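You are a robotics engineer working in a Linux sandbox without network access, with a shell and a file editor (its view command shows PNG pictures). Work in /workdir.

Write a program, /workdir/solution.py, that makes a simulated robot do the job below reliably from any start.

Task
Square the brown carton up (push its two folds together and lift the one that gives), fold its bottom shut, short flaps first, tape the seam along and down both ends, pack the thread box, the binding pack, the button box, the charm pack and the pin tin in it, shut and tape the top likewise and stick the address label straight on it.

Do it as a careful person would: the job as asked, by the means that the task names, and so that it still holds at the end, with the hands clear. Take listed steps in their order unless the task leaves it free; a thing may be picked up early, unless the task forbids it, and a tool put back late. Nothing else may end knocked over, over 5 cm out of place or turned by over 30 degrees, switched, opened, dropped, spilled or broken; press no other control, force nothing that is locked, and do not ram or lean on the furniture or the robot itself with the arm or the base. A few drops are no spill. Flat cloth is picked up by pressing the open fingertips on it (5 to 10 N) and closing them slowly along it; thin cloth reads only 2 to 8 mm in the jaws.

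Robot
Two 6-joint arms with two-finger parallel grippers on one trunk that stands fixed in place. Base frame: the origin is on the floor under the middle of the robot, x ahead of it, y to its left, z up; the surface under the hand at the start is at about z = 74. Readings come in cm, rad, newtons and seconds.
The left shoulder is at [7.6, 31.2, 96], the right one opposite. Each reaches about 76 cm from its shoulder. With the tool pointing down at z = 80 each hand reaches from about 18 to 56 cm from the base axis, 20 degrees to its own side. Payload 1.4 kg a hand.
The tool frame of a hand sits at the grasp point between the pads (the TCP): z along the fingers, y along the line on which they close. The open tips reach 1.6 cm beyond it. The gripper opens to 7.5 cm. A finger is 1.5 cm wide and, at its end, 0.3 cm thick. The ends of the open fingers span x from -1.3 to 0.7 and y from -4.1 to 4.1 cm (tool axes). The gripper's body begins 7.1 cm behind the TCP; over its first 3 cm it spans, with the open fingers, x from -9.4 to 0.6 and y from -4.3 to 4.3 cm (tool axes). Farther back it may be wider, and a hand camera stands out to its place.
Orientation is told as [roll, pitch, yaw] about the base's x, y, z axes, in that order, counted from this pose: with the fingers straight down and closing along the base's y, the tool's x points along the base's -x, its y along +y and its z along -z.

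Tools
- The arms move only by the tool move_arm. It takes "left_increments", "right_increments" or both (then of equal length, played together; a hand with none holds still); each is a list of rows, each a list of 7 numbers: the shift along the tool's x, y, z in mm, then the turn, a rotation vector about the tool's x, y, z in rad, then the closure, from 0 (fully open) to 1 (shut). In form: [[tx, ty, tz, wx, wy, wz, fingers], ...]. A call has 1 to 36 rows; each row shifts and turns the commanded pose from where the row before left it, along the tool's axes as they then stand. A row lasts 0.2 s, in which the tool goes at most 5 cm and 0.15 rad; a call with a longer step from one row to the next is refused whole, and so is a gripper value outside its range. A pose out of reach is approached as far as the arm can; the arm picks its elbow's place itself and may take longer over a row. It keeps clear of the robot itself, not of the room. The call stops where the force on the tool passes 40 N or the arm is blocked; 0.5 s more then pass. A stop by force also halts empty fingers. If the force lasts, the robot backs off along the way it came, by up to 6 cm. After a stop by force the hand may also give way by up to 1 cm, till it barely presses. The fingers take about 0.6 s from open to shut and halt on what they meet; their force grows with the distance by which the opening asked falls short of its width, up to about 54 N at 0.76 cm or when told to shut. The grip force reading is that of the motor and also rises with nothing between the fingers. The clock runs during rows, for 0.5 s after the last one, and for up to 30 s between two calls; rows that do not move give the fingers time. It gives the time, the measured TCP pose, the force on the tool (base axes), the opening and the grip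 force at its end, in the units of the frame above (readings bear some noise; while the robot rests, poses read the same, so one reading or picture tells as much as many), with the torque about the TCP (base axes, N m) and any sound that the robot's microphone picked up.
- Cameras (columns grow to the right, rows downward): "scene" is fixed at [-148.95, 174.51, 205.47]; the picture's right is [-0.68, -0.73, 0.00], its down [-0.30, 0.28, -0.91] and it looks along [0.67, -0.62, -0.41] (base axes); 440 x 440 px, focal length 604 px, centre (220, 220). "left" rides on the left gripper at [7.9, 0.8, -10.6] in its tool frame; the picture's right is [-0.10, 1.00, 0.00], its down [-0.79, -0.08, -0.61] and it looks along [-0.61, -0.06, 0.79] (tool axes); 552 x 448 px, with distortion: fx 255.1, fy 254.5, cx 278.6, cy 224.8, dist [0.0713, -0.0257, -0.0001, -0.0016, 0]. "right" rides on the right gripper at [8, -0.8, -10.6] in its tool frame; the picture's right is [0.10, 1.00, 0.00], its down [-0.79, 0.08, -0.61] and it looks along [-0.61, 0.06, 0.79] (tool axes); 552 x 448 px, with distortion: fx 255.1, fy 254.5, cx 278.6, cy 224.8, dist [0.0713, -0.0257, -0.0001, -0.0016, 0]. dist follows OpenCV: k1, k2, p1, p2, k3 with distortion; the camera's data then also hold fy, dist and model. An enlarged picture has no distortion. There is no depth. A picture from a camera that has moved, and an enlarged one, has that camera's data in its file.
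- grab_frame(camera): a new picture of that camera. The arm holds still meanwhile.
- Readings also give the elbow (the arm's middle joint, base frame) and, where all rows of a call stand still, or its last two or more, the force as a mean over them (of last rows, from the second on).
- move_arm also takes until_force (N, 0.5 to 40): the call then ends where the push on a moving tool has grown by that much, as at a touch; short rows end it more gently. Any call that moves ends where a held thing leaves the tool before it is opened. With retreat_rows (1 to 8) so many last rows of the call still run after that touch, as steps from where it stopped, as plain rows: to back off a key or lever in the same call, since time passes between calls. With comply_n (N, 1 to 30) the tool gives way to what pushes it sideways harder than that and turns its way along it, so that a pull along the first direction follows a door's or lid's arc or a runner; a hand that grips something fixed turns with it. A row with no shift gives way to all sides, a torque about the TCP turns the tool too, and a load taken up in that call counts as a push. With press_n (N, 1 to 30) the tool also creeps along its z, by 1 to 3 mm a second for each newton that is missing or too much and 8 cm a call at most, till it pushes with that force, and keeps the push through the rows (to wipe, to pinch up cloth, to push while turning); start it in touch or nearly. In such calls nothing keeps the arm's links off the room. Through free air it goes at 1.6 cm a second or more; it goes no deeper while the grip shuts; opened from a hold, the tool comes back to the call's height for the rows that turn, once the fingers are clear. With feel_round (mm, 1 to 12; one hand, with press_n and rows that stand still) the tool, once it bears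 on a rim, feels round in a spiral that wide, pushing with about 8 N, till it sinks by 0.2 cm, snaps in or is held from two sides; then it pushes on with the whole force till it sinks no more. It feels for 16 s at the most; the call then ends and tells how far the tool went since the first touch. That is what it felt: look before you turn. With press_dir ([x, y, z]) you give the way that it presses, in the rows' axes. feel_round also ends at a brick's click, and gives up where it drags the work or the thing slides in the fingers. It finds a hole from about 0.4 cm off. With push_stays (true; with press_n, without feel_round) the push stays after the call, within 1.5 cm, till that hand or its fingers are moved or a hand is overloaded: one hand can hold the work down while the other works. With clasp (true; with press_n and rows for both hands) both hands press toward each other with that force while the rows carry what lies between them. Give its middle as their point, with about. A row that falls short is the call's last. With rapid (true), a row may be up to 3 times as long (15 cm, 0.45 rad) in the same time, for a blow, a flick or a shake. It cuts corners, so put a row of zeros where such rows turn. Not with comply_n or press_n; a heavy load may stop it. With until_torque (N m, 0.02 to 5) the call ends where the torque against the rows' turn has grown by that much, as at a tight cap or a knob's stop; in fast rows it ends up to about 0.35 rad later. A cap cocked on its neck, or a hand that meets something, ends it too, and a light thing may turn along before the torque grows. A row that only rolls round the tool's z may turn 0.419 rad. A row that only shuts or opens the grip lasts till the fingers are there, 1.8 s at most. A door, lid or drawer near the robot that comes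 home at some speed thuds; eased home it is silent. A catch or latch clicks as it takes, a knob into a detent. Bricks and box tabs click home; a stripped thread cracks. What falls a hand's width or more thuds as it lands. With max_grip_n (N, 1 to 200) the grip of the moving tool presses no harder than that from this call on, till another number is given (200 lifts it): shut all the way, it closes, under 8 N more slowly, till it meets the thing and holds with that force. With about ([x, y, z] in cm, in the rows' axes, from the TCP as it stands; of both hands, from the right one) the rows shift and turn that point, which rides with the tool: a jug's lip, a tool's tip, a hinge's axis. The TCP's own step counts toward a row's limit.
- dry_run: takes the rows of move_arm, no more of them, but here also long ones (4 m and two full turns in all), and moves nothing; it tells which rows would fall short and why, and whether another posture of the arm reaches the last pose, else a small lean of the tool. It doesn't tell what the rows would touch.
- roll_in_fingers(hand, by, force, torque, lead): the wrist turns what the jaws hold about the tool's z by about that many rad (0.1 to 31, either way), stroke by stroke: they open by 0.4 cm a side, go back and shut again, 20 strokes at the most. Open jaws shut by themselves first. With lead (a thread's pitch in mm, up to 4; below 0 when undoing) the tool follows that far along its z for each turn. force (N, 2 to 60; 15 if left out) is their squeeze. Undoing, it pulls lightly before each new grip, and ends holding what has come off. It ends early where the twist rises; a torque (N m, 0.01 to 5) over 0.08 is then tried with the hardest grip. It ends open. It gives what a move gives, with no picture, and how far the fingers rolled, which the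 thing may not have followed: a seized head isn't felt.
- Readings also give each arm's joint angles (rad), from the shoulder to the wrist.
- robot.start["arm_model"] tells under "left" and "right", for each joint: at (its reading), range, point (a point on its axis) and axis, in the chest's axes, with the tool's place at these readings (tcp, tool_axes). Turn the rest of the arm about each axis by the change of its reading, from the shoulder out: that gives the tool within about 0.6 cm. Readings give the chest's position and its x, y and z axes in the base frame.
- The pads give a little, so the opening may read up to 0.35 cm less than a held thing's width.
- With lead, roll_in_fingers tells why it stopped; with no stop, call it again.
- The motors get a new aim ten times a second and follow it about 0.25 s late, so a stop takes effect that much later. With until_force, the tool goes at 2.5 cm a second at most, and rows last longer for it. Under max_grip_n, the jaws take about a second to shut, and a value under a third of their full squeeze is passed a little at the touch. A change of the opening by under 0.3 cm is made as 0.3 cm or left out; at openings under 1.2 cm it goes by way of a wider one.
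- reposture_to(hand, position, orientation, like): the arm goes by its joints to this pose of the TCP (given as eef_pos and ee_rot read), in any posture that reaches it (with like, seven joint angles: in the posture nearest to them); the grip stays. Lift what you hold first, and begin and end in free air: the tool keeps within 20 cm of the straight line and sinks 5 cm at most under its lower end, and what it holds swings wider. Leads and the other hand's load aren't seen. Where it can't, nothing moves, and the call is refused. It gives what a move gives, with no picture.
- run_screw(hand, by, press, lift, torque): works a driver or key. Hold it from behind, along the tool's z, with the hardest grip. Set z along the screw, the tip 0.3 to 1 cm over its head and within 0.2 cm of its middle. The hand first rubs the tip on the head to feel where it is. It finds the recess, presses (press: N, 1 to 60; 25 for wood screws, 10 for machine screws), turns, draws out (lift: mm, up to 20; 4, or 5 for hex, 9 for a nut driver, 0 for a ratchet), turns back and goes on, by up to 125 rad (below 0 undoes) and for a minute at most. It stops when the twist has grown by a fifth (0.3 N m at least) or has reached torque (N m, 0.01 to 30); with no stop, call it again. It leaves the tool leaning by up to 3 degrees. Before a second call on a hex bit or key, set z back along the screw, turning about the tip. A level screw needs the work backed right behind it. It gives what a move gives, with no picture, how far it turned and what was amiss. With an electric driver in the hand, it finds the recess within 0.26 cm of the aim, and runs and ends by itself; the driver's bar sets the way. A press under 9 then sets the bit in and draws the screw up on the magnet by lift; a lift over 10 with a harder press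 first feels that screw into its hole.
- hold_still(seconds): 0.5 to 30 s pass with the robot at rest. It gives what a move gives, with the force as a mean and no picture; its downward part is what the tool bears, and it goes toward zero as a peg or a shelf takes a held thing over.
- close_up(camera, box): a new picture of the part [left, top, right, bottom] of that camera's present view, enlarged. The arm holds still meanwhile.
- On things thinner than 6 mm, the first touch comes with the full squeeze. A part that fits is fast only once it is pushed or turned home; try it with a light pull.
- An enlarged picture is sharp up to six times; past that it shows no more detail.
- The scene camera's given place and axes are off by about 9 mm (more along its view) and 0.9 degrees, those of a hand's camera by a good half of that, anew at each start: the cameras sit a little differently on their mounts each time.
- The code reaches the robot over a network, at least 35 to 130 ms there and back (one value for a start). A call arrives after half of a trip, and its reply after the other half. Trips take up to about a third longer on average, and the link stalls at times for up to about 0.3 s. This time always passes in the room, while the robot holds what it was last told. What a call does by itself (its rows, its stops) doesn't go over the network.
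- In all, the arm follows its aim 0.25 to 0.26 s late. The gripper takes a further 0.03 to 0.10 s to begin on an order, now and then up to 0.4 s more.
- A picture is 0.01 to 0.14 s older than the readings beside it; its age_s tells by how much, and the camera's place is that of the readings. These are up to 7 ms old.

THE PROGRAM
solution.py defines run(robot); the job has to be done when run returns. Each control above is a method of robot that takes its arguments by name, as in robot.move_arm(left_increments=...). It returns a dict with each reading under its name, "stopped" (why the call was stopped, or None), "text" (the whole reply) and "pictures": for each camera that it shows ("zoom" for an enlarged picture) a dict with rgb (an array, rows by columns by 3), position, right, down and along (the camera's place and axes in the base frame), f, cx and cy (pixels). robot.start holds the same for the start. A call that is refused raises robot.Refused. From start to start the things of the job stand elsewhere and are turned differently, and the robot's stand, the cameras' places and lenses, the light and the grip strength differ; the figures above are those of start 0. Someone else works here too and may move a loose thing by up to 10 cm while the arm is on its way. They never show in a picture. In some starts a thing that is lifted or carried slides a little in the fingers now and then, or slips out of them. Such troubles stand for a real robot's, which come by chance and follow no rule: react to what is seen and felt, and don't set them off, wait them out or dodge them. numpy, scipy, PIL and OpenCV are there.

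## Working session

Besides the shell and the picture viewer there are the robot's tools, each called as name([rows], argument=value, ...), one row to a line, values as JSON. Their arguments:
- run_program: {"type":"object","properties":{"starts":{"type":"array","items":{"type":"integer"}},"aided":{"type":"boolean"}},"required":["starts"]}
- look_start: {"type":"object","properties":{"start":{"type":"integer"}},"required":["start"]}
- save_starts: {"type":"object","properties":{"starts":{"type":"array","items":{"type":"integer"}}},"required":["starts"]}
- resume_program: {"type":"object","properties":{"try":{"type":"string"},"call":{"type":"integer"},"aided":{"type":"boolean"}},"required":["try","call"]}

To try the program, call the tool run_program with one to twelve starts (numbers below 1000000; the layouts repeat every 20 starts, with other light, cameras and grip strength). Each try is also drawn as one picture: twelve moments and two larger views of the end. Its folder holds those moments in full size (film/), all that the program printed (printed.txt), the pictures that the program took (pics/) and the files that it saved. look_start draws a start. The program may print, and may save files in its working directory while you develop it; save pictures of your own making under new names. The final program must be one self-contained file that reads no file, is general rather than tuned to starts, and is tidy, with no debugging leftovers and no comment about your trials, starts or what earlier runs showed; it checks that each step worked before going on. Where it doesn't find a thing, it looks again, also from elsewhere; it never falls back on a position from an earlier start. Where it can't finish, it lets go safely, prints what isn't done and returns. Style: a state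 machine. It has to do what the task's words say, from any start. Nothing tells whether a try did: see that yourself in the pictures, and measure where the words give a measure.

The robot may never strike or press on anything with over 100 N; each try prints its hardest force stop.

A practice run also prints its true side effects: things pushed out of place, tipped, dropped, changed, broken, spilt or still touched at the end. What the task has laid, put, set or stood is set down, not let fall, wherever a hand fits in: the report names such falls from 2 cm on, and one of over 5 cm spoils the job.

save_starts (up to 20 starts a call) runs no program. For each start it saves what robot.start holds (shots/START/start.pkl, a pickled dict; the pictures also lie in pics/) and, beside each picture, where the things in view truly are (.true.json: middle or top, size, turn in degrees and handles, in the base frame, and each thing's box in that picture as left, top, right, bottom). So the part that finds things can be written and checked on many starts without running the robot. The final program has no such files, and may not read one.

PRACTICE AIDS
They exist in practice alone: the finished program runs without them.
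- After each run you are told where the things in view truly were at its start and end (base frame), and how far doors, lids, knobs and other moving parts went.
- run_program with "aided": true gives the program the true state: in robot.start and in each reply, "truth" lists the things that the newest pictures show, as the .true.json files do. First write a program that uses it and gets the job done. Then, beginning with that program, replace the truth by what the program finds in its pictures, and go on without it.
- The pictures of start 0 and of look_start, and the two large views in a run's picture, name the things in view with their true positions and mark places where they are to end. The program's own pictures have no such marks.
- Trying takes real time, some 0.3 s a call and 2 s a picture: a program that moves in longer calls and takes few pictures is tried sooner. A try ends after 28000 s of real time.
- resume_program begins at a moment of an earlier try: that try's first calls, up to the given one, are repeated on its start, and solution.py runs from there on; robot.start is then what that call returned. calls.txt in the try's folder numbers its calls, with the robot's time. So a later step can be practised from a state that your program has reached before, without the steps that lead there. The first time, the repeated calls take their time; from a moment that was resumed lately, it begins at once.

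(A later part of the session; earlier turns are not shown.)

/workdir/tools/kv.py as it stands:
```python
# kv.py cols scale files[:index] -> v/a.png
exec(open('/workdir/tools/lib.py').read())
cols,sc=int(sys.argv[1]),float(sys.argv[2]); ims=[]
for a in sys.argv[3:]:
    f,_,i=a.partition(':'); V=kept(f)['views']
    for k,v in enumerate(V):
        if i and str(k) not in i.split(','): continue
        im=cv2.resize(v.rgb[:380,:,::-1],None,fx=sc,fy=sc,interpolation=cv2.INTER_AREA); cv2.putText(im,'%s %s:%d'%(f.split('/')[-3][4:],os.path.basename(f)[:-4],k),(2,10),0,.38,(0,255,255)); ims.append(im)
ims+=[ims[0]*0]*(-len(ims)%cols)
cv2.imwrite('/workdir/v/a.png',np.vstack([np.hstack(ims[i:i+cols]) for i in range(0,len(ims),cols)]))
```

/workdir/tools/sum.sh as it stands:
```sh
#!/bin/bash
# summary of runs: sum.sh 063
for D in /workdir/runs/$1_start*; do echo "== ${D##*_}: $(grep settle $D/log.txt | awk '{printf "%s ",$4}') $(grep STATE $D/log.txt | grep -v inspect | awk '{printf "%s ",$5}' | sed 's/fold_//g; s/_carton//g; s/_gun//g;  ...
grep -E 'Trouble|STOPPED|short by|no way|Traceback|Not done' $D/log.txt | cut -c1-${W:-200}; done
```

run_program(starts=[90,91,92,93,94,95,96,97,98,99,100,101], aided=true)

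```text
start 90: the program ran to its end; ended at 1354 s after 667 calls; force stops 0; side effects: none; picture: runs/092_start90/film.png
truly, at the start (base frame, cm): brown carton middle [39.5, -8.5, 74.2], turned -90.0 degrees; thread box middle [56.0, 25.0, 76.1], turned -90.0 degrees; brown carton inside top [35.0, -8.5, 82.3], turned -90.0 degrees; binding pack middle [47.0, 25.0, 75.6], turned -90.0 degrees; button box middle [38.0, 26.0, 75.9], turned -90.0 degrees; charm pack middle [53.0, 14.3, 75.8], turned -90.0 degrees; pin tin middle [41.0, 14.5, 75.7], turned -90.0 degrees; address label middle [59.9, -31.0, 81.5], turned -90.0 degrees; brown carton front bottom flap middle [30.4, -8.5, 74.2], turned to 0.0 degrees (shut 90.0, open 0.0); brown carton left bottom flap middle [30.8, -5.0, 74.8], turned to 0.0 degrees (shut 90.0, open 0.0); brown carton back bottom flap middle [30.4, -24.5, 75.1], turned to 0.0 degrees (shut 90.0, open 0.0); brown carton left wall middle [39.5, -5.0, 74.8], turned to 2.0 degrees (shut 90.0, open 0.0); brown carton back wall middle [39.5, -24.5, 75.1], turned to 178.0 degrees (shut 90.0, open 0.0); brown carton right bottom flap middle [30.8, -28.0, 74.5], turned to -0.0 degrees (shut 90.0, open 0.0); brown carton right wall middle [39.5, -28.0, 74.5], turned to 2.0 degrees (shut 90.0, open 0.0); brown carton left top flap middle [48.2, -5.0, 74.8], turned to 0.0 degrees (shut 90.0, open 0.0)
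truly, at the end (base frame, cm): brown carton middle [45.0, 4.0, 79.2], turned -15.0 degrees; address label middle [42.0, -7.6, 84.5], turned -105.0 degrees; red tape gun middle [45.1, -47.1, 76.9], turned 0.0 degrees; order board middle [47.0, 20.5, 74.3], turned -90.0 degrees; label feeder middle [62.5, -31.0, 77.7], turned -90.0 degrees; brown carton back wall middle [40.9, -11.8, 79.2], turned to 90.4 degrees (shut 90.0, open 0.0); brown carton back top flap middle [41.9, -7.9, 84.3], turned to 90.3 degrees (shut 90.0, open 0.0)
truly, parts that move: brown carton front bottom flap turns from 90 (shut) to 0 (open) degrees: 0 at the start, -2.3 to 90.4 on the way, 90 at the end; brown carton left bottom flap turns from 90 (shut) to 0 (open) degrees: 0 at the start, 0 to 153.2 on the way, 89.7 at the end; brown carton back bottom flap turns from 90 (shut) to 0 (open) degrees: 0 at the start, -4.3 to 90.4 on the way, 90 at the end; brown carton left wall turns from 90 (shut) to 0 (open) degrees: 2 at the start, 2 to 96.5 on the way, 89.6 at the end; brown carton back wall turns from 90 (shut) to 0 (open) degrees: 178 at the start, 45 to 178 on the way, 90.4 at the end; brown carton right bottom flap turns from 90 (shut) to 0 (open) degrees: -0 at the start, -0 to 157.2 on the way, 89.7 at the end; brown carton right wall turns from 90 (shut) to 0 (open) degrees: 2 at the start, 2 to 135 on the way, 89.6 at the end; brown carton left top flap turns from 90 (shut) to 0 (open) degrees: 0 at the start, 0 to 137.9 on the way, 90 at the end

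start 91: the program ran to its end; ended at 1328 s after 658 calls; force stops 0; side effects: none; picture: runs/092_start91/film.png
truly, at the start (base frame, cm): brown carton middle [39.5, -8.5, 74.2], turned -90.0 degrees; thread box middle [56.0, 25.0, 76.1], turned -90.0 degrees; brown carton inside top [35.0, -8.5, 82.3], turned -90.0 degrees; binding pack middle [47.0, 25.0, 75.6], turned -90.0 degrees; button box middle [38.0, 26.0, 75.9], turned -90.0 degrees; charm pack middle [53.0, 14.3, 75.8], turned -90.0 degrees; pin tin middle [41.0, 14.5, 75.7], turned -90.0 degrees; address label middle [59.9, -31.0, 81.5], turned -90.0 degrees; brown carton front bottom flap middle [30.4, -8.5, 74.2], turned to 0.0 degrees (shut 90.0, open 0.0); brown carton left bottom flap middle [30.8, -5.0, 74.8], turned to 0.0 degrees (shut 90.0, open 0.0); brown carton back bottom flap middle [30.4, -24.5, 75.1], turned to 0.0 degrees (shut 90.0, open 0.0); brown carton left wall middle [39.5, -5.0, 74.8], turned to 2.0 degrees (shut 90.0, open 0.0); brown carton back wall middle [39.5, -24.5, 75.1], turned to 178.0 degrees (shut 90.0, open 0.0); brown carton left top flap middle [48.2, -5.0, 74.8], turned to 0.0 degrees (shut 90.0, open 0.0); brown carton front top flap middle [48.6, -8.5, 74.2], turned to 0.0 degrees (shut 90.0, open 0.0); brown carton back top flap middle [48.6, -24.5, 75.1], turned to 0.0 degrees (shut 90.0, open 0.0)
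truly, at the end (base frame, cm): brown carton middle [43.2, 3.6, 79.2], turned -12.0 degrees; address label middle [40.8, -8.3, 84.5], turned -101.0 degrees; red tape gun middle [46.0, -47.9, 76.9], turned -1.0 degrees; order board middle [47.0, 20.5, 74.3], turned -90.0 degrees; brown carton back wall middle [40.0, -12.4, 79.2], turned to 90.5 degrees (shut 90.0, open 0.0); label feeder middle [62.5, -31.0, 77.7], turned -90.0 degrees; brown carton back top flap middle [40.8, -8.4, 84.3], turned to 90.2 degrees (shut 90.0, open 0.0)
truly, parts that move: brown carton front bottom flap turns from 90 (shut) to 0 (open) degrees: 0 at the start, -2.7 to 90.3 on the way, 90 at the end; brown carton left bottom flap turns from 90 (shut) to 0 (open) degrees: 0 at the start, 0 to 152.5 on the way, 89.7 at the end; brown carton back bottom flap turns from 90 (shut) to 0 (open) degrees: 0 at the start, -2.9 to 90.4 on the way, 90 at the end; brown carton left wall turns from 90 (shut) to 0 (open) degrees: 2 at the start, 2 to 135 on the way, 89.5 at the end; brown carton back wall turns from 90 (shut) to 0 (open) degrees: 178 at the start, 45 to 178 on the way, 90.5 at the end; brown carton left top flap turns from 90 (shut) to 0 (open) degrees: 0 at the start, 0 to 137.9 on the way, 89.9 at the end; brown carton front top flap turns from 90 (shut) to 0 (open) degrees: 0 at the start, -2.1 to 90.3 on the way, 90.1 at the end; brown carton back top flap turns from 90 (shut) to 0 (open) degrees: 0 at the start, 0 to 90.3 on the way, 90.2 at the end

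start 92: the program ran to its end; ended at 1368 s after 668 calls; force stops 0; side effects: none; picture: runs/092_start92/film.png
truly, at the start (base frame, cm): brown carton middle [39.5, -8.5, 74.2], turned -90.0 degrees; thread box middle [56.0, 25.0, 76.1], turned -90.0 degrees; brown carton inside top [35.0, -8.5, 82.3], turned -90.0 degrees; binding pack middle [47.0, 25.0, 75.6], turned -90.0 degrees; button box middle [38.0, 26.0, 75.9], turned -90.0 degrees; charm pack middle [53.0, 14.3, 75.8], turned -90.0 degrees; pin tin middle [41.0, 14.5, 75.7], turned -90.0 degrees; address label middle [59.9, -31.0, 81.5], turned -90.0 degrees; brown carton left bottom flap middle [30.8, -5.0, 74.8], turned to 0.0 degrees (shut 90.0, open 0.0); brown carton front bottom flap middle [30.4, -8.5, 74.2], turned to 0.0 degrees (shut 90.0, open 0.0); brown carton left wall middle [39.5, -5.0, 74.8], turned to 2.0 degrees (shut 90.0, open 0.0); order board middle [47.0, 20.5, 74.3], turned -90.0 degrees; brown carton back bottom flap middle [30.4, -24.5, 75.1], turned to 0.0 degrees (shut 90.0, open 0.0); brown carton back wall middle [39.5, -24.5, 75.1], turned to 178.0 degrees (shut 90.0, open 0.0); brown carton left top flap middle [48.2, -5.0, 74.8], turned to 0.0 degrees (shut 90.0, open 0.0); brown carton front top flap middle [48.6, -8.5, 74.2], turned to 0.0 degrees (shut 90.0, open 0.0)
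truly, at the end (base frame, cm): brown carton middle [44.6, 3.2, 79.2], turned -14.0 degrees; address label middle [41.8, -8.3, 84.5], turned -104.0 degrees; red tape gun middle [45.2, -46.9, 76.9], turned 0.0 degrees; order board middle [47.0, 20.5, 74.3], turned -90.0 degrees; brown carton back wall middle [41.2, -12.8, 79.2], turned to 91.8 degrees (shut 90.0, open 0.0); label feeder middle [62.5, -31.0, 77.7], turned -90.0 degrees; brown carton back top flap middle [42.1, -8.9, 84.3], turned to 90.2 degrees (shut 90.0, open 0.0)
truly, parts that move: brown carton left bottom flap turns from 90 (shut) to 0 (open) degrees: 0 at the start, 0 to 152 on the way, 89.7 at the end; brown carton front bottom flap turns from 90 (shut) to 0 (open) degrees: 0 at the start, -2.1 to 90.3 on the way, 90 at the end; brown carton left wall turns from 90 (shut) to 0 (open) degrees: 2 at the start, 2 to 95.7 on the way, 88.2 at the end; brown carton back bottom flap turns from 90 (shut) to 0 (open) degrees: 0 at the start, -2.9 to 90.3 on the way, 90 at the end; brown carton back wall turns from 90 (shut) to 0 (open) degrees: 178 at the start, 45 to 178 on the way, 91.8 at the end; brown carton left top flap turns from 90 (shut) to 0 (open) degrees: 0 at the start, 0 to 152.3 on the way, 91.4 at the end; brown carton front top flap turns from 90 (shut) to 0 (open) degrees: 0 at the start, -2.1 to 90.4 on the way, 90.2 at the end; brown carton right bottom flap turns from 90 (shut) to 0 (open) degrees: -0 at the start, -0 to 151.5 on the way, 89.7 at the end

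start 93: the program ran to its end; ended at 1391 s after 664 calls; force stops 0; side effects: none; picture: runs/092_start93/film.png
truly, at the start (base frame, cm): brown carton middle [39.5, -8.5, 74.2], turned -90.0 degrees; thread box middle [56.0, 25.0, 76.1], turned -90.0 degrees; brown carton inside top [35.0, -8.5, 82.3], turned -90.0 degrees; binding pack middle [47.0, 25.0, 75.6], turned -90.0 degrees; button box middle [38.0, 26.0, 75.9], turned -90.0 degrees; charm pack middle [53.0, 14.3, 75.8], turned -90.0 degrees; pin tin middle [41.0, 14.5, 75.7], turned -90.0 degrees; address label middle [59.9, -31.0, 81.5], turned -90.0 degrees; brown carton front bottom flap middle [30.4, -8.5, 74.2], turned to 0.0 degrees (shut 90.0, open 0.0); brown carton left bottom flap middle [30.8, -5.0, 74.8], turned to 0.0 degrees (shut 90.0, open 0.0); brown carton back bottom flap middle [30.4, -24.5, 75.1], turned to 0.0 degrees (shut 90.0, open 0.0); brown carton left wall middle [39.5, -5.0, 74.8], turned to 2.0 degrees (shut 90.0, open 0.0); brown carton back wall middle [39.5, -24.5, 75.1], turned to 178.0 degrees (shut 90.0, open 0.0); brown carton right bottom flap middle [30.8, -28.0, 74.5], turned to -0.0 degrees (shut 90.0, open 0.0); brown carton right wall middle [39.5, -28.0, 74.5], turned to 2.0 degrees (shut 90.0, open 0.0); brown carton front top flap middle [48.6, -8.5, 74.2], turned to 0.0 degrees (shut 90.0, open 0.0)
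truly, at the end (base frame, cm): brown carton middle [44.3, 3.4, 79.2], turned -13.0 degrees; address label middle [41.5, -8.3, 84.5], turned -103.0 degrees; red tape gun middle [45.0, -46.9, 76.9], turned 0.0 degrees; order board middle [47.0, 20.5, 74.3], turned -90.0 degrees; brown carton back wall middle [40.6, -12.5, 79.2], turned to 90.5 degrees (shut 90.0, open 0.0); label feeder middle [62.5, -31.0, 77.7], turned -90.0 degrees; brown carton back top flap middle [41.5, -8.6, 84.3], turned to 90.2 degrees (shut 90.0, open 0.0)
truly, parts that move: brown carton front bottom flap turns from 90 (shut) to 0 (open) degrees: 0 at the start, -2.1 to 90.3 on the way, 90 at the end; brown carton left bottom flap turns from 90 (shut) to 0 (open) degrees: 0 at the start, 0 to 152.2 on the way, 89.7 at the end; brown carton back bottom flap turns from 90 (shut) to 0 (open) degrees: 0 at the start, -2 to 90.3 on the way, 90 at the end; brown carton left wall turns from 90 (shut) to 0 (open) degrees: 2 at the start, 2 to 96.8 on the way, 89.5 at the end; brown carton back wall turns from 90 (shut) to 0 (open) degrees: 178 at the start, 45 to 178 on the way, 90.5 at the end; brown carton right bottom flap turns from 90 (shut) to 0 (open) degrees: -0 at the start, -0 to 152.6 on the way, 89.7 at the end; brown carton right wall turns from 90 (shut) to 0 (open) degrees: 2 at the start, 2 to 135 on the way, 89.5 at the end; brown carton front top flap turns from 90 (shut) to 0 (open) degrees: 0 at the start, -2.1 to 90.3 on the way, 90.1 at the end

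start 94: the program ran to its end; ended at 1366 s after 659 calls; force stops 0; side effects: none; picture: runs/092_start94/film.png
truly, at the start (base frame, cm): brown carton middle [39.5, -8.5, 74.2], turned -90.0 degrees; thread box middle [56.0, 25.0, 76.1], turned -90.0 degrees; brown carton inside top [35.0, -8.5, 82.3], turned -90.0 degrees; binding pack middle [47.0, 25.0, 75.6], turned -90.0 degrees; button box middle [38.0, 26.0, 75.9], turned -90.0 degrees; charm pack middle [53.0, 14.3, 75.8], turned -90.0 degrees; pin tin middle [41.0, 14.5, 75.7], turned -90.0 degrees; address label middle [59.9, -31.0, 81.5], turned -90.0 degrees; brown carton front bottom flap middle [30.4, -8.5, 74.2], turned to 0.0 degrees (shut 90.0, open 0.0); brown carton left bottom flap middle [30.8, -5.0, 74.8], turned to 0.0 degrees (shut 90.0, open 0.0); brown carton back bottom flap middle [30.4, -24.5, 75.1], turned to 0.0 degrees (shut 90.0, open 0.0); brown carton left wall middle [39.5, -5.0, 74.8], turned to 2.0 degrees (shut 90.0, open 0.0); order board middle [47.0, 20.5, 74.3], turned -90.0 degrees; brown carton back wall middle [39.5, -24.5, 75.1], turned to 178.0 degrees (shut 90.0, open 0.0); brown carton right bottom flap middle [30.8, -28.0, 74.5], turned to -0.0 degrees (shut 90.0, open 0.0); brown carton right wall middle [39.5, -28.0, 74.5], turned to 2.0 degrees (shut 90.0, open 0.0)
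truly, at the end (base frame, cm): brown carton middle [43.3, 3.6, 79.2], turned -12.0 degrees; address label middle [41.0, -8.5, 84.5], turned -102.0 degrees; red tape gun middle [45.0, -47.3, 76.9], turned -1.0 degrees; order board middle [47.0, 20.5, 74.3], turned -90.0 degrees; brown carton back wall middle [40.4, -12.5, 79.2], turned to 91.8 degrees (shut 90.0, open 0.0); label feeder middle [62.5, -31.0, 77.7], turned -90.0 degrees; brown carton back top flap middle [41.2, -8.5, 84.3], turned to 90.3 degrees (shut 90.0, open 0.0)
truly, parts that move: brown carton front bottom flap turns from 90 (shut) to 0 (open) degrees: 0 at the start, -1.8 to 90.4 on the way, 90.2 at the end; brown carton left bottom flap turns from 90 (shut) to 0 (open) degrees: 0 at the start, 0 to 152.4 on the way, 89.7 at the end; brown carton back bottom flap turns from 90 (shut) to 0 (open) degrees: 0 at the start, -2.3 to 90.4 on the way, 90 at the end; brown carton left wall turns from 90 (shut) to 0 (open) degrees: 2 at the start, 2 to 96.4 on the way, 88.2 at the end; brown carton back wall turns from 90 (shut) to 0 (open) degrees: 178 at the start, 45 to 178 on the way, 91.8 at the end; brown carton right bottom flap turns from 90 (shut) to 0 (open) degrees: -0 at the start, -0 to 154.4 on the way, 89.7 at the end; brown carton right wall turns from 90 (shut) to 0 (open) degrees: 2 at the start, 2 to 135 on the way, 88.2 at the end; brown carton right top flap turns from 90 (shut) to 0 (open) degrees: -0 at the start, -0 to 143.5 on the way, 90 at the end

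start 95: the program ran to its end; ended at 1327 s after 664 calls; force stops 0; side effects: none; picture: runs/092_start95/film.png
truly, at the start (base frame, cm): brown carton middle [39.5, -8.5, 74.2], turned -90.0 degrees; thread box middle [56.0, 25.0, 76.1], turned -90.0 degrees; brown carton inside top [35.0, -8.5, 82.3], turned -90.0 degrees; binding pack middle [47.0, 25.0, 75.6], turned -90.0 degrees; button box middle [38.0, 26.0, 75.9], turned -90.0 degrees; charm pack middle [53.0, 14.3, 75.8], turned -90.0 degrees; pin tin middle [41.0, 14.5, 75.7], turned -90.0 degrees; address label middle [59.9, -31.0, 81.5], turned -90.0 degrees; brown carton front bottom flap middle [30.4, -8.5, 74.2], turned to 0.0 degrees (shut 90.0, open 0.0); brown carton left bottom flap middle [30.8, -5.0, 74.8], turned to 0.0 degrees (shut 90.0, open 0.0); brown carton back bottom flap middle [30.4, -24.5, 75.1], turned to 0.0 degrees (shut 90.0, open 0.0); order board middle [47.0, 20.5, 74.3], turned -90.0 degrees; brown carton left wall middle [39.5, -5.0, 74.8], turned to 2.0 degrees (shut 90.0, open 0.0); brown carton back wall middle [39.5, -24.5, 75.1], turned to 178.0 degrees (shut 90.0, open 0.0); brown carton right bottom flap middle [30.8, -28.0, 74.5], turned to -0.0 degrees (shut 90.0, open 0.0); brown carton right wall middle [39.5, -28.0, 74.5], turned to 2.0 degrees (shut 90.0, open 0.0)
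truly, at the end (base frame, cm): brown carton middle [44.1, 4.6, 79.2], turned -13.0 degrees; address label middle [41.4, -7.4, 84.5], turned -103.0 degrees; red tape gun middle [45.0, -47.1, 76.9], turned 0.0 degrees; order board middle [47.0, 20.5, 74.3], turned -90.0 degrees; label feeder middle [62.5, -31.0, 77.7], turned -90.0 degrees; brown carton back wall middle [40.6, -11.4, 79.2], turned to 90.4 degrees (shut 90.0, open 0.0); brown carton back top flap middle [41.5, -7.4, 84.3], turned to 90.2 degrees (shut 90.0, open 0.0)
truly, parts that move: brown carton front bottom flap turns from 90 (shut) to 0 (open) degrees: 0 at the start, -2.2 to 90.3 on the way, 90 at the end; brown carton left bottom flap turns from 90 (shut) to 0 (open) degrees: 0 at the start, 0 to 152.3 on the way, 89.7 at the end; brown carton back bottom flap turns from 90 (shut) to 0 (open) degrees: 0 at the start, -3.1 to 90.4 on the way, 90 at the end; brown carton left wall turns from 90 (shut) to 0 (open) degrees: 2 at the start, 2 to 96 on the way, 89.6 at the end; brown carton back wall turns from 90 (shut) to 0 (open) degrees: 178 at the start, 45 to 178 on the way, 90.4 at the end; brown carton right bottom flap turns from 90 (shut) to 0 (open) degrees: -0 at the start, -0 to 156 on the way, 89.7 at the end; brown carton right wall turns from 90 (shut) to 0 (open) degrees: 2 at the start, 2 to 135 on the way, 89.6 at the end; brown carton right top flap turns from 90 (shut) to 0 (open) degrees: -0 at the start, -0 to 143.5 on the way, 89.9 at the end

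start 96: the program ran to its end; ended at 1321 s after 658 calls; force stops 0; side effects: none; picture: runs/092_start96/film.png
truly, at the start (base frame, cm): brown carton middle [39.5, -8.5, 74.2], turned -90.0 degrees; thread box middle [56.0, 25.0, 76.1], turned -90.0 degrees; brown carton inside top [35.0, -8.5, 82.3], turned -90.0 degrees; binding pack middle [47.0, 25.0, 75.6], turned -90.0 degrees; button box middle [38.0, 26.0, 75.9], turned -90.0 degrees; charm pack middle [53.0, 14.3, 75.8], turned -90.0 degrees; pin tin middle [41.0, 14.5, 75.7], turned -90.0 degrees; address label middle [59.9, -31.0, 81.5], turned -90.0 degrees; brown carton back wall middle [39.5, -24.5, 75.1], turned to 178.0 degrees (shut 90.0, open 0.0); brown carton back bottom flap middle [30.4, -24.5, 75.1], turned to 0.0 degrees (shut 90.0, open 0.0); brown carton front bottom flap middle [30.4, -8.5, 74.2], turned to 0.0 degrees (shut 90.0, open 0.0); brown carton right bottom flap middle [30.8, -28.0, 74.5], turned to -0.0 degrees (shut 90.0, open 0.0); brown carton right wall middle [39.5, -28.0, 74.5], turned to 2.0 degrees (shut 90.0, open 0.0); order board middle [47.0, 20.5, 74.3], turned -90.0 degrees; brown carton left wall middle [39.5, -5.0, 74.8], turned to 2.0 degrees (shut 90.0, open 0.0); brown carton left bottom flap middle [30.8, -5.0, 74.8], turned to 0.0 degrees (shut 90.0, open 0.0)
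truly, at the end (base frame, cm): brown carton middle [42.9, 3.6, 79.2], turned -11.0 degrees; address label middle [40.6, -8.3, 84.5], turned -102.0 degrees; red tape gun middle [45.3, -47.2, 76.9], turned 0.0 degrees; order board middle [47.0, 20.5, 74.3], turned -90.0 degrees; brown carton back wall middle [39.8, -12.5, 79.2], turned to 90.5 degrees (shut 90.0, open 0.0); label feeder middle [62.5, -31.0, 77.7], turned -90.0 degrees; brown carton back top flap middle [40.6, -8.5, 84.3], turned to 90.2 degrees (shut 90.0, open 0.0)
truly, parts that move: brown carton back wall turns from 90 (shut) to 0 (open) degrees: 178 at the start, 45 to 178 on the way, 90.5 at the end; brown carton back bottom flap turns from 90 (shut) to 0 (open) degrees: 0 at the start, -3.4 to 90.3 on the way, 90 at the end; brown carton front bottom flap turns from 90 (shut) to 0 (open) degrees: 0 at the start, -1.9 to 90.3 on the way, 90 at the end; brown carton right bottom flap turns from 90 (shut) to 0 (open) degrees: -0 at the start, -0 to 149.9 on the way, 89.7 at the end; brown carton right wall turns from 90 (shut) to 0 (open) degrees: 2 at the start, 2 to 135 on the way, 89.5 at the end; brown carton left wall turns from 90 (shut) to 0 (open) degrees: 2 at the start, 2 to 96.3 on the way, 89.5 at the end; brown carton left bottom flap turns from 90 (shut) to 0 (open) degrees: 0 at the start, 0 to 152.8 on the way, 89.7 at the end; brown carton right top flap turns from 90 (shut) to 0 (open) degrees: -0 at the start, -0 to 143.5 on the way, 90 at the end

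start 97: the program ran to its end; ended at 1373 s after 667 calls; force stops 0; side effects: none; picture: runs/092_start97/film.png
truly, at the start (base frame, cm): brown carton middle [39.5, -8.5, 74.2], turned -90.0 degrees; thread box middle [56.0, 25.0, 76.1], turned -90.0 degrees; brown carton inside top [35.0, -8.5, 82.3], turned -90.0 degrees; binding pack middle [47.0, 25.0, 75.6], turned -90.0 degrees; button box middle [38.0, 26.0, 75.9], turned -90.0 degrees; charm pack middle [53.0, 14.3, 75.8], turned -90.0 degrees; pin tin middle [41.0, 14.5, 75.7], turned -90.0 degrees; address label middle [59.9, -31.0, 81.5], turned -90.0 degrees; brown carton front bottom flap middle [30.4, -8.5, 74.2], turned to 0.0 degrees (shut 90.0, open 0.0); brown carton left bottom flap middle [30.8, -5.0, 74.8], turned to 0.0 degrees (shut 90.0, open 0.0); brown carton back bottom flap middle [30.4, -24.5, 75.1], turned to 0.0 degrees (shut 90.0, open 0.0); brown carton left wall middle [39.5, -5.0, 74.8], turned to 2.0 degrees (shut 90.0, open 0.0); brown carton back wall middle [39.5, -24.5, 75.1], turned to 178.0 degrees (shut 90.0, open 0.0); brown carton right bottom flap middle [30.8, -28.0, 74.5], turned to -0.0 degrees (shut 90.0, open 0.0); brown carton right wall middle [39.5, -28.0, 74.5], turned to 2.0 degrees (shut 90.0, open 0.0); brown carton left top flap middle [48.2, -5.0, 74.8], turned to 0.0 degrees (shut 90.0, open 0.0)
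truly, at the end (base frame, cm): brown carton middle [42.8, 3.4, 79.2], turned -14.0 degrees; address label middle [40.2, -8.6, 84.5], turned -104.0 degrees; red tape gun middle [44.8, -47.1, 76.9], turned 0.0 degrees; order board middle [47.0, 20.5, 74.3], turned -90.0 degrees; brown carton back wall middle [39.1, -12.5, 79.2], turned to 90.5 degrees (shut 90.0, open 0.0); label feeder middle [62.5, -31.0, 77.7], turned -90.0 degrees; brown carton back top flap middle [40.1, -8.6, 84.3], turned to 90.2 degrees (shut 90.0, open 0.0)
truly, parts that move: brown carton front bottom flap turns from 90 (shut) to 0 (open) degrees: 0 at the start, -1.6 to 90.3 on the way, 90 at the end; brown carton left bottom flap turns from 90 (shut) to 0 (open) degrees: 0 at the start, 0 to 152.4 on the way, 89.7 at the end; brown carton back bottom flap turns from 90 (shut) to 0 (open) degrees: 0 at the start, -3.8 to 90.5 on the way, 90 at the end; brown carton left wall turns from 90 (shut) to 0 (open) degrees: 2 at the start, 2 to 95.5 on the way, 89.5 at the end; brown carton back wall turns from 90 (shut) to 0 (open) degrees: 178 at the start, 45 to 178 on the way, 90.5 at the end; brown carton right bottom flap turns from 90 (shut) to 0 (open) degrees: -0 at the start, -0 to 159.9 on the way, 89.7 at the end; brown carton right wall turns from 90 (shut) to 0 (open) degrees: 2 at the start, 2 to 135 on the way, 89.5 at the end; brown carton left top flap turns from 90 (shut) to 0 (open) degrees: 0 at the start, 0 to 137.9 on the way, 90 at the end

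start 98: the program ran to its end; ended at 1364 s after 664 calls; force stops 0; side effects: none; picture: runs/092_start98/film.png
truly, at the start (base frame, cm): brown carton middle [39.5, -8.5, 74.2], turned -90.0 degrees; thread box middle [56.0, 25.0, 76.1], turned -90.0 degrees; brown carton inside top [35.0, -8.5, 82.3], turned -90.0 degrees; binding pack middle [47.0, 25.0, 75.6], turned -90.0 degrees; button box middle [38.0, 26.0, 75.9], turned -90.0 degrees; charm pack middle [53.0, 14.3, 75.8], turned -90.0 degrees; pin tin middle [41.0, 14.5, 75.7], turned -90.0 degrees; address label middle [59.9, -31.0, 81.5], turned -90.0 degrees; brown carton left bottom flap middle [30.8, -5.0, 74.8], turned to 0.0 degrees (shut 90.0, open 0.0); brown carton front bottom flap middle [30.4, -8.5, 74.2], turned to 0.0 degrees (shut 90.0, open 0.0); brown carton left wall middle [39.5, -5.0, 74.8], turned to 2.0 degrees (shut 90.0, open 0.0); brown carton back bottom flap middle [30.4, -24.5, 75.1], turned to 0.0 degrees (shut 90.0, open 0.0); brown carton right bottom flap middle [30.8, -28.0, 74.5], turned to -0.0 degrees (shut 90.0, open 0.0); brown carton back wall middle [39.5, -24.5, 75.1], turned to 178.0 degrees (shut 90.0, open 0.0); brown carton left top flap middle [48.2, -5.0, 74.8], turned to 0.0 degrees (shut 90.0, open 0.0); brown carton front top flap middle [48.6, -8.5, 74.2], turned to 0.0 degrees (shut 90.0, open 0.0)
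truly, at the end (base frame, cm): brown carton middle [44.7, 3.3, 79.2], turned -13.0 degrees; address label middle [41.9, -8.8, 84.5], turned -104.0 degrees; red tape gun middle [44.6, -47.2, 76.9], turned -1.0 degrees; order board middle [47.0, 20.5, 74.3], turned -90.0 degrees; brown carton back wall middle [41.1, -12.6, 79.2], turned to 90.6 degrees (shut 90.0, open 0.0); label feeder middle [62.5, -31.0, 77.7], turned -90.0 degrees; brown carton back top flap middle [42.0, -8.7, 84.3], turned to 90.3 degrees (shut 90.0, open 0.0)
truly, parts that move: brown carton left bottom flap turns from 90 (shut) to 0 (open) degrees: 0 at the start, 0 to 152.8 on the way, 89.7 at the end; brown carton front bottom flap turns from 90 (shut) to 0 (open) degrees: 0 at the start, -1.5 to 90.3 on the way, 90 at the end; brown carton left wall turns from 90 (shut) to 0 (open) degrees: 2 at the start, 2 to 95.6 on the way, 89.4 at the end; brown carton back bottom flap turns from 90 (shut) to 0 (open) degrees: 0 at the start, -2.3 to 90.3 on the way, 90 at the end; brown carton right bottom flap turns from 90 (shut) to 0 (open) degrees: -0 at the start, -0 to 152.5 on the way, 89.7 at the end; brown carton back wall turns from 90 (shut) to 0 (open) degrees: 178 at the start, 45 to 178 on the way, 90.6 at the end; brown carton left top flap turns from 90 (shut) to 0 (open) degrees: 0 at the start, 0 to 137.9 on the way, 90 at the end; brown carton front top flap turns from 90 (shut) to 0 (open) degrees: 0 at the start, -2.1 to 90.3 on the way, 90.1 at the end

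start 99: the program ran to its end; ended at 1353 s after 663 calls; force stops 0; side effects: none; picture: runs/092_start99/film.png
truly, at the start (base frame, cm): brown carton middle [39.5, -8.5, 74.2], turned -90.0 degrees; thread box middle [56.0, 25.0, 76.1], turned -90.0 degrees; brown carton inside top [35.0, -8.5, 82.3], turned -90.0 degrees; binding pack middle [47.0, 25.0, 75.6], turned -90.0 degrees; button box middle [38.0, 26.0, 75.9], turned -90.0 degrees; charm pack middle [53.0, 14.3, 75.8], turned -90.0 degrees; pin tin middle [41.0, 14.5, 75.7], turned -90.0 degrees; address label middle [59.9, -31.0, 81.5], turned -90.0 degrees; order board middle [47.0, 20.5, 74.3], turned -90.0 degrees; brown carton right bottom flap middle [30.8, -28.0, 74.5], turned to -0.0 degrees (shut 90.0, open 0.0); red tape gun middle [44.9, -47.0, 76.9], turned 0.0 degrees; brown carton back bottom flap middle [30.4, -24.5, 75.1], turned to 0.0 degrees (shut 90.0, open 0.0); brown carton left bottom flap middle [30.8, -5.0, 74.8], turned to 0.0 degrees (shut 90.0, open 0.0); brown carton left wall middle [39.5, -5.0, 74.8], turned to 2.0 degrees (shut 90.0, open 0.0); brown carton right wall middle [39.5, -28.0, 74.5], turned to 2.0 degrees (shut 90.0, open 0.0); brown carton back wall middle [39.5, -24.5, 75.1], turned to 178.0 degrees (shut 90.0, open 0.0)
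truly, at the end (base frame, cm): brown carton middle [44.6, 3.7, 79.2], turned -15.0 degrees; address label middle [41.3, -8.1, 84.5], turned -105.0 degrees; red tape gun middle [45.0, -47.1, 76.9], turned 0.0 degrees; order board middle [47.0, 20.5, 74.3], turned -90.0 degrees; brown carton back wall middle [40.5, -12.2, 79.2], turned to 90.4 degrees (shut 90.0, open 0.0); label feeder middle [62.5, -31.0, 77.7], turned -90.0 degrees; brown carton back top flap middle [41.6, -8.3, 84.3], turned to 90.2 degrees (shut 90.0, open 0.0)
truly, parts that move: brown carton right bottom flap turns from 90 (shut) to 0 (open) degrees: -0 at the start, -0 to 156.3 on the way, 89.7 at the end; brown carton back bottom flap turns from 90 (shut) to 0 (open) degrees: 0 at the start, -3.5 to 90.4 on the way, 90 at the end; brown carton left bottom flap turns from 90 (shut) to 0 (open) degrees: 0 at the start, 0 to 152 on the way, 89.7 at the end; brown carton left wall turns from 90 (shut) to 0 (open) degrees: 2 at the start, 2 to 135 on the way, 89.6 at the end; brown carton right wall turns from 90 (shut) to 0 (open) degrees: 2 at the start, 2 to 90.8 on the way, 89.6 at the end; brown carton back wall turns from 90 (shut) to 0 (open) degrees: 178 at the start, 45 to 178 on the way, 90.4 at the end; brown carton right top flap turns from 90 (shut) to 0 (open) degrees: -0 at the start, -0 to 143.5 on the way, 90 at the end; brown carton back top flap turns from 90 (shut) to 0 (open) degrees: 0 at the start, -0.2 to 90.3 on the way, 90.2 at the end

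start 100: the program ran to its end; ended at 1381 s after 690 calls; force stops 0; side effects: none; picture: runs/092_start100/film.png
truly, at the start (base frame, cm): brown carton middle [42.3, -9.7, 74.2], turned -92.0 degrees; thread box middle [58.1, 22.6, 76.1], turned -103.0 degrees; brown carton inside top [37.8, -9.6, 82.3], turned -92.0 degrees; binding pack middle [49.4, 24.6, 75.6], turned -103.0 degrees; button box middle [40.9, 27.7, 75.9], turned -103.0 degrees; charm pack middle [52.8, 12.8, 75.8], turned -103.0 degrees; pin tin middle [41.1, 15.8, 75.7], turned -103.0 degrees; address label middle [60.0, -30.3, 81.5], turned -102.0 degrees; brown carton left bottom flap middle [33.6, -6.0, 74.8], turned to 0.0 degrees (shut 90.0, open 0.0); brown carton front bottom flap middle [33.1, -9.5, 74.2], turned to 0.0 degrees (shut 90.0, open 0.0); brown carton left wall middle [42.3, -6.2, 74.8], turned to 2.0 degrees (shut 90.0, open 0.0); brown carton back bottom flap middle [32.7, -25.5, 75.1], turned to 0.0 degrees (shut 90.0, open 0.0); brown carton back wall middle [41.8, -25.7, 75.1], turned to 178.0 degrees (shut 90.0, open 0.0); brown carton left top flap middle [51.1, -6.5, 74.8], turned to 0.0 degrees (shut 90.0, open 0.0); brown carton front top flap middle [51.4, -10.0, 74.2], turned to 0.0 degrees (shut 90.0, open 0.0); brown carton back top flap middle [51.0, -26.0, 75.1], turned to 0.0 degrees (shut 90.0, open 0.0)
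truly, at the end (base frame, cm): brown carton middle [44.0, 4.2, 79.2], turned -14.0 degrees; address label middle [40.9, -7.7, 84.5], turned -104.0 degrees; red tape gun middle [44.8, -47.1, 76.9], turned 2.0 degrees; order board middle [48.3, 20.2, 74.3], turned -103.0 degrees; brown carton back wall middle [40.1, -11.7, 79.2], turned to 90.4 degrees (shut 90.0, open 0.0); label feeder middle [62.6, -30.8, 77.7], turned -102.0 degrees; brown carton back top flap middle [41.1, -7.8, 84.3], turned to 90.3 degrees (shut 90.0, open 0.0)
truly, parts that move: brown carton left bottom flap turns from 90 (shut) to 0 (open) degrees: 0 at the start, 0 to 152.2 on the way, 89.7 at the end; brown carton front bottom flap turns from 90 (shut) to 0 (open) degrees: 0 at the start, -2.2 to 90.3 on the way, 90 at the end; brown carton left wall turns from 90 (shut) to 0 (open) degrees: 2 at the start, 2 to 135 on the way, 89.6 at the end; brown carton back bottom flap turns from 90 (shut) to 0 (open) degrees: 0 at the start, -2 to 90.3 on the way, 90 at the end; brown carton back wall turns from 90 (shut) to 0 (open) degrees: 178 at the start, 45 to 178 on the way, 90.4 at the end; brown carton left top flap turns from 90 (shut) to 0 (open) degrees: 0 at the start, 0 to 137.9 on the way, 90 at the end; brown carton front top flap turns from 90 (shut) to 0 (open) degrees: 0 at the start, -2.2 to 90.3 on the way, 90.1 at the end; brown carton back top flap turns from 90 (shut) to 0 (open) degrees: 0 at the start, 0 to 90.3 on the way, 90.3 at the end

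start 101: the program ran to its end; ended at 1435 s after 698 calls; force stops 0; side effects: none; picture: runs/092_start101/film.png
truly, at the start (base frame, cm): brown carton middle [37.0, -10.2, 74.2], turned -81.0 degrees; thread box middle [56.9, 26.5, 76.1], turned -91.0 degrees; brown carton inside top [32.6, -10.9, 82.3], turned -81.0 degrees; binding pack middle [47.9, 26.6, 75.6], turned -91.0 degrees; button box middle [38.9, 27.8, 75.9], turned -91.0 degrees; charm pack middle [53.7, 15.8, 75.8], turned -91.0 degrees; pin tin middle [41.7, 16.2, 75.7], turned -91.0 degrees; address label middle [62.3, -30.8, 81.5], turned -81.0 degrees; brown carton front bottom flap middle [28.0, -11.6, 74.2], turned to 0.0 degrees (shut 90.0, open 0.0); brown carton left bottom flap middle [27.8, -8.1, 74.8], turned to 0.0 degrees (shut 90.0, open 0.0); brown carton left wall middle [36.5, -6.8, 74.8], turned to 2.0 degrees (shut 90.0, open 0.0); brown carton back bottom flap middle [30.4, -27.4, 75.1], turned to 0.0 degrees (shut 90.0, open 0.0); brown carton back wall middle [39.4, -26.0, 75.1], turned to 178.0 degrees (shut 90.0, open 0.0); brown carton right bottom flap middle [31.3, -30.8, 74.5], turned to -0.0 degrees (shut 90.0, open 0.0); brown carton left top flap middle [45.1, -5.5, 74.8], turned to 0.0 degrees (shut 90.0, open 0.0); brown carton front top flap middle [46.0, -8.9, 74.2], turned to 0.0 degrees (shut 90.0, open 0.0)
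truly, at the end (base frame, cm): brown carton middle [44.8, 3.3, 79.2], turned -14.0 degrees; address label middle [41.8, -8.1, 84.5], turned -103.0 degrees; red tape gun middle [44.2, -46.4, 76.9], turned -2.0 degrees; order board middle [47.8, 22.1, 74.3], turned -91.0 degrees; brown carton back wall middle [41.0, -12.6, 79.2], turned to 90.5 degrees (shut 90.0, open 0.0); brown carton back top flap middle [42.0, -8.7, 84.3], turned to 90.1 degrees (shut 90.0, open 0.0); label feeder middle [64.8, -30.4, 77.7], turned -81.0 degrees
truly, parts that move: brown carton front bottom flap turns from 90 (shut) to 0 (open) degrees: 0 at the start, -1.8 to 90.3 on the way, 90 at the end; brown carton left bottom flap turns from 90 (shut) to 0 (open) degrees: 0 at the start, 0 to 152.3 on the way, 89.7 at the end; brown carton left wall turns from 90 (shut) to 0 (open) degrees: 2 at the start, 2 to 94.6 on the way, 89.5 at the end; brown carton back bottom flap turns from 90 (shut) to 0 (open) degrees: 0 at the start, -3.2 to 90.3 on the way, 90 at the end; brown carton back wall turns from 90 (shut) to 0 (open) degrees: 178 at the start, 45 to 178 on the way, 90.5 at the end; brown carton right bottom flap turns from 90 (shut) to 0 (open) degrees: -0 at the start, -0 to 152 on the way, 89.7 at the end; brown carton left top flap turns from 90 (shut) to 0 (open) degrees: 0 at the start, 0 to 137.9 on the way, 89.9 at the end; brown carton front top flap turns from 90 (shut) to 0 (open) degrees: 0 at the start, -2.1 to 90.3 on the way, 90.1 at the end
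```

```bash
cd /workdir && tools/sum.sh 092 | cut -c1-230; python3 tools/margins.py 092 2>&1 | tail -30; grep -h "carton stands" runs/092_start92/log.txt | tail -12 | cut -c1-130
```

```text
== start100: oooooxoooooooooooo  align square stand short move long tape check_tape turn_over stand pack look_in shove look_in pack look_in shove look_in pack look_in pack look_in pack look_in move short long tape check_tape align
== start101: ooooo-oooooo-oooo-  align square stand short move long tape check_tape turn_over stand pack look_in shove look_in pack look_in shove look_in pack look_in pack look_in pack look_in move short long move tape check_tape 
== start90: oxooo-oooooo-ooooo  square stand short move long tape check_tape turn_over stand pack look_in shove look_in pack look_in shove look_in pack look_in pack look_in pack look_in move short long tape check_tape align label 
== start91: oxooo-oooooooooooo  square stand short move long tape check_tape turn_over stand pack look_in shove look_in pack look_in shove look_in pack look_in pack look_in pack look_in move short long tape check_tape align label 
== start92: ooooo-oooooooooooo  square stand short move long tape check_tape turn_over stand pack look_in shove look_in pack look_in shove look_in pack look_in pack look_in pack look_in move short long tape check_tape align label 
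== start93: ooooooooooooooooo-  square stand short move long tape check_tape turn_over stand pack look_in shove look_in pack look_in shove look_in pack look_in pack look_in pack look_in move short long tape check_tape align label 
== start94: oxooo-ooooooooooo-  square stand short move long tape check_tape turn_over stand pack look_in shove look_in pack look_in shove look_in pack look_in pack look_in pack look_in move short long tape check_tape align label 
== start95: ooooo-ooooooooooo-  square stand short move long tape check_tape turn_over stand pack look_in shove look_in pack look_in shove look_in pack look_in pack look_in pack look_in move short long tape check_tape align label 
== start96: ooooo-oooooooooooo  square stand short move long tape check_tape turn_over stand pack look_in shove look_in pack look_in shove look_in pack look_in pack look_in pack look_in move short long tape check_tape align label 
== start97: oxooo-oooooooooooo  square stand short move long tape check_tape turn_over stand pack look_in shove look_in pack look_in shove look_in pack look_in pack look_in pack look_in move short long tape check_tape align label 
== start98: ooooo-oooooooooooo  square stand short move long tape check_tape turn_over stand pack look_in shove look_in pack look_in shove look_in pack look_in pack look_in pack look_in move short long tape check_tape align label 
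== start99: ooooo-oooooooooooo  square stand short move long tape check_tape turn_over stand pack look_in shove look_in pack look_in shove look_in pack look_in pack look_in pack look_in move short long tape check_tape align label 
carton q 315 med 0.89 0.83@092_99:112 0.83@092_99:153 0.83@092_99:77 0.84@092_99:238 0.84@092_99:242 0.84@092_99:99 0.85@092_90:114
carton err 315 med 0.12 0.34@092_90:78 0.32@092_92:151 0.30@092_95:291 0.29@092_95:99 0.29@092_92:100 0.29@092_97:62 0.28@092_90:114
carton yaw err 315 med 0.23 1.10@092_95:152 1.06@092_95:454 1.05@092_95:112 1.01@092_95:77 1.01@092_95:238 1.01@092_95:234 0.99@092_90:100
gun share 73 med 0.86 0.82@092_101:696 0.82@092_92:494 0.82@092_92:666 0.83@092_92:29 0.83@092_92:640 0.83@092_99:661 0.84@092_101:27
label share 36 med 0.92 0.88@092_90:27 0.88@092_91:27 0.88@092_91:641 0.89@092_101:27 0.89@092_90:650 0.89@092_91:602 0.89@092_92:599
tape min 24 med 19.50 4.00@092_100:259 4.00@092_90:238 7.00@092_97:236 8.00@092_91:234 9.00@092_93:236 9.00@092_94:236 9.00@092_95:234
tape unseen 24 med 0.00 0.00@092_99:582 0.00@092_99:238 0.00@092_98:581 0.00@092_98:237 0.00@092_97:583 0.00@092_97:236 0.00@092_96:576
roller miss 571 med 0.57 1.34@092_100:554 1.26@092_92:532 1.21@092_93:542 1.17@092_100:207 1.14@092_96:515 1.13@092_96:183 1.13@092_101:597
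roller aside 571 med 0.10 0.71@092_90:219 0.57@092_98:218 0.53@092_94:217 0.47@092_94:219 0.46@092_91:215 0.43@092_93:517 0.42@092_97:562
shut 24 med 0.35 0.14@092_95:162 0.17@092_95:509 0.22@092_90:166 0.26@092_90:510 0.26@092_99:163 0.30@092_99:509 0.31@092_97:163
cut 24 med 52.00 52.00@092_99:567 52.00@092_99:223 52.00@092_98:566 52.00@092_98:222 52.00@092_97:568 52.00@092_97:221 52.00@092_96:561
down 60 med -0.18 -1.17@092_99:404 -1.06@092_96:401 -1.00@092_92:404 -0.99@092_100:381 -0.86@092_91:401 -0.86@092_94:408 -0.69@092_100:427
grasp 60 med -0.15 -0.38@092_93:278 -0.35@092_96:276 -0.33@092_94:281 -0.30@092_91:348 -0.28@092_100:397 -0.28@092_98:278 -0.26@092_91:371
flap open 48 med 0.26 0.25@092_101:279 0.25@092_101:442 0.25@092_91:260 0.25@092_91:419 0.25@092_94:262 0.25@092_94:426 0.25@092_95:260
patch gain 84 med 15.78 5.50@092_99:344 6.38@092_97:345 6.50@092_92:341 6.56@092_91:341 6.56@092_94:346 6.94@092_99:331 7.06@092_101:360
339 carton stands (42.91 -7.12 149.8) sh -2 fl (-0 2 -0 -1) un (90 90 90 90) q 0.88 | err (0.11 0.11 -0.2) sh 1 (-0 2 -1 0) res 0.
363 carton stands (42.92 -7.12 149.8) sh -2 fl (0 3 -0 -1) un (90 90 90 90) q 0.89 | err (0.12 0.11 -0.23) sh 1 (0 3 -1 -0) res 0.
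387 carton stands (42.92 -7.13 149.8) sh -2 fl (0 2 0 -1) un (90 90 90 90) q 0.89 | err (0.12 0.1 -0.17) sh 1 (0 2 -1 -0) res 0.09
411 carton stands (42.93 -7.13 149.9) sh -2 fl (0 3 -0 -1) un (90 90 90 90) q 0.89 | err (0.13 0.1 -0.16) sh 1 (0 3 -1 0) res 0.09
417 carton stands (42.91 -7.12 149.9) sh -2 fl (0 2 -0 -1) un (90 90 90 90) q 0.89 | err (0.12 0.11 -0.15) sh 1 (0 2 -1 0) res 0.0
430 carton stands (43.95 -8.36 149.1) sh -2 fl (0 3 0 0) un (90 90 90 90) q 0.89 | err (0.1 0.11 -0.24) sh 1 (0 3 -1 0) res 0.08
452 carton stands (43.57 -8.52 149) sh -2 fl (91 87 0 0) un (90 90 90 90) q 0.88 | err (0.07 0.09 -0.28) sh 0 (-1 1 -0 0) res 0.10
492 carton stands (43.37 -8.71 150.3) sh -1 fl (88 88 51 53) un (90 90 90 90) q 0.90 | err (0.11 0.07 0.05) sh 1 (-3 -0 0 2) res 0
574 carton stands (43.45 -8.71 149.8) sh -1 fl (90 90 90 90) un (90 90 90 90) q 0.88 | err (0.08 0.08 -0.32) sh 0 (-1 -0 -0 -0) re
578 carton stands (43.45 -8.71 149.8) sh -1 fl (90 90 90 90) un (90 90 90 90) q 0.89 | err (0.07 0.08 -0.32) sh 0 (-1 -0 -0 -0) re
596 carton stands (42.28 -4.61 166) sh -2 fl (90 90 90 90) un (90 90 90 90) q 0.89 | err (0.01 0.12 0.04) sh 0 (-1 -0 -0 -0) res 0
638 carton stands (42.27 -4.6 166.1) sh -2 fl (90 90 90 90) un (90 90 90 90) q 0.88 | err (0.05 0.12 0.08) sh 0 (-1 0 -0 -0) res 0
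```

```bash
cd /workdir && grep -H "   tape " runs/09[02]*/log.txt runs/084*/log.txt | awk '{m=99; for(i=3;i<=NF;i++) if($i>=0 && $i<m) m=$i; if(m<9) print}' | sed 's/runs.//; s/.log.txt//' | cut -c1-120; ls runs/092_start90/k | head -40 | tr '\n' ' '
```

```text
090_start78:242    tape 42 34 33 30 28 25 22 23 28 30 33 36 40 6 8 56 53 49
090_start80:254    tape 33 31 29 27 24 21 21 25 29 31 34 37 40 42 8 55 51 47
090_start87:254    tape 41 32 28 27 24 21 20 26 30 33 36 39 42 11 8 55 50 47
092_start100:259    tape 36 35 34 31 29 26 25 27 30 32 34 38 42 44 4 55 52 48
092_start90:238    tape 37 35 34 31 29 27 24 24 28 31 34 37 41 45 4 55 51 48
092_start91:234    tape 37 36 35 31 28 27 25 21 25 31 35 38 42 8 12 54 49 51
092_start97:236    tape 33 31 31 27 24 22 25 30 33 36 39 43 45 47 7 58 56 53
084_start69:286    tape 35 33 31 29 27 25 24 27 32 34 38 40 43 8 9 56 51 49
084_start72:234    tape 35 34 32 28 26 23 20 25 31 35 38 41 44 46 7 56 52 50
084_start73:238    tape 47 37 36 34 31 29 26 26 31 35 35 40 42 45 8 58 56 53
084_start77:253    tape 33 32 31 28 26 24 22 27 31 34 37 39 43 45 8 61 58 54
027_carton.pkl 027_survey.pkl 029_find.pkl 044_carton.pkl 062_carton.pkl 078_carton.pkl 100_carton.pkl 114_carton.pkl 156_carton.pkl 158_find.pkl 238_carton.pkl 242_carton.pkl 257_carton.pkl 272_carton.pkl 275_find.pkl 277_find.pkl 284_held.pkl 293_carton.pkl 295_inside.pkl 306_carton.pkl 308_inside.pkl 311_find.pkl 320_held.pkl 329_carton.pkl 331_inside.pkl 342_carton.pkl 344_inside.pkl 347_find.pkl 349_find.pkl 357_held.pkl 366_carton.pkl 368_inside.pkl 371_find.pkl 380_held.pkl 389_carton.pkl 391_inside.pkl 394_find.pkl 403_held.pkl 412_carton.pkl 414_inside.pkl 
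```

```bash
cd /workdir && python3 tools/kv.py 2 1 runs/092_start90/k/238_carton.pkl runs/092_start100/k/259_carton.pkl
```

```text
(no output)
```

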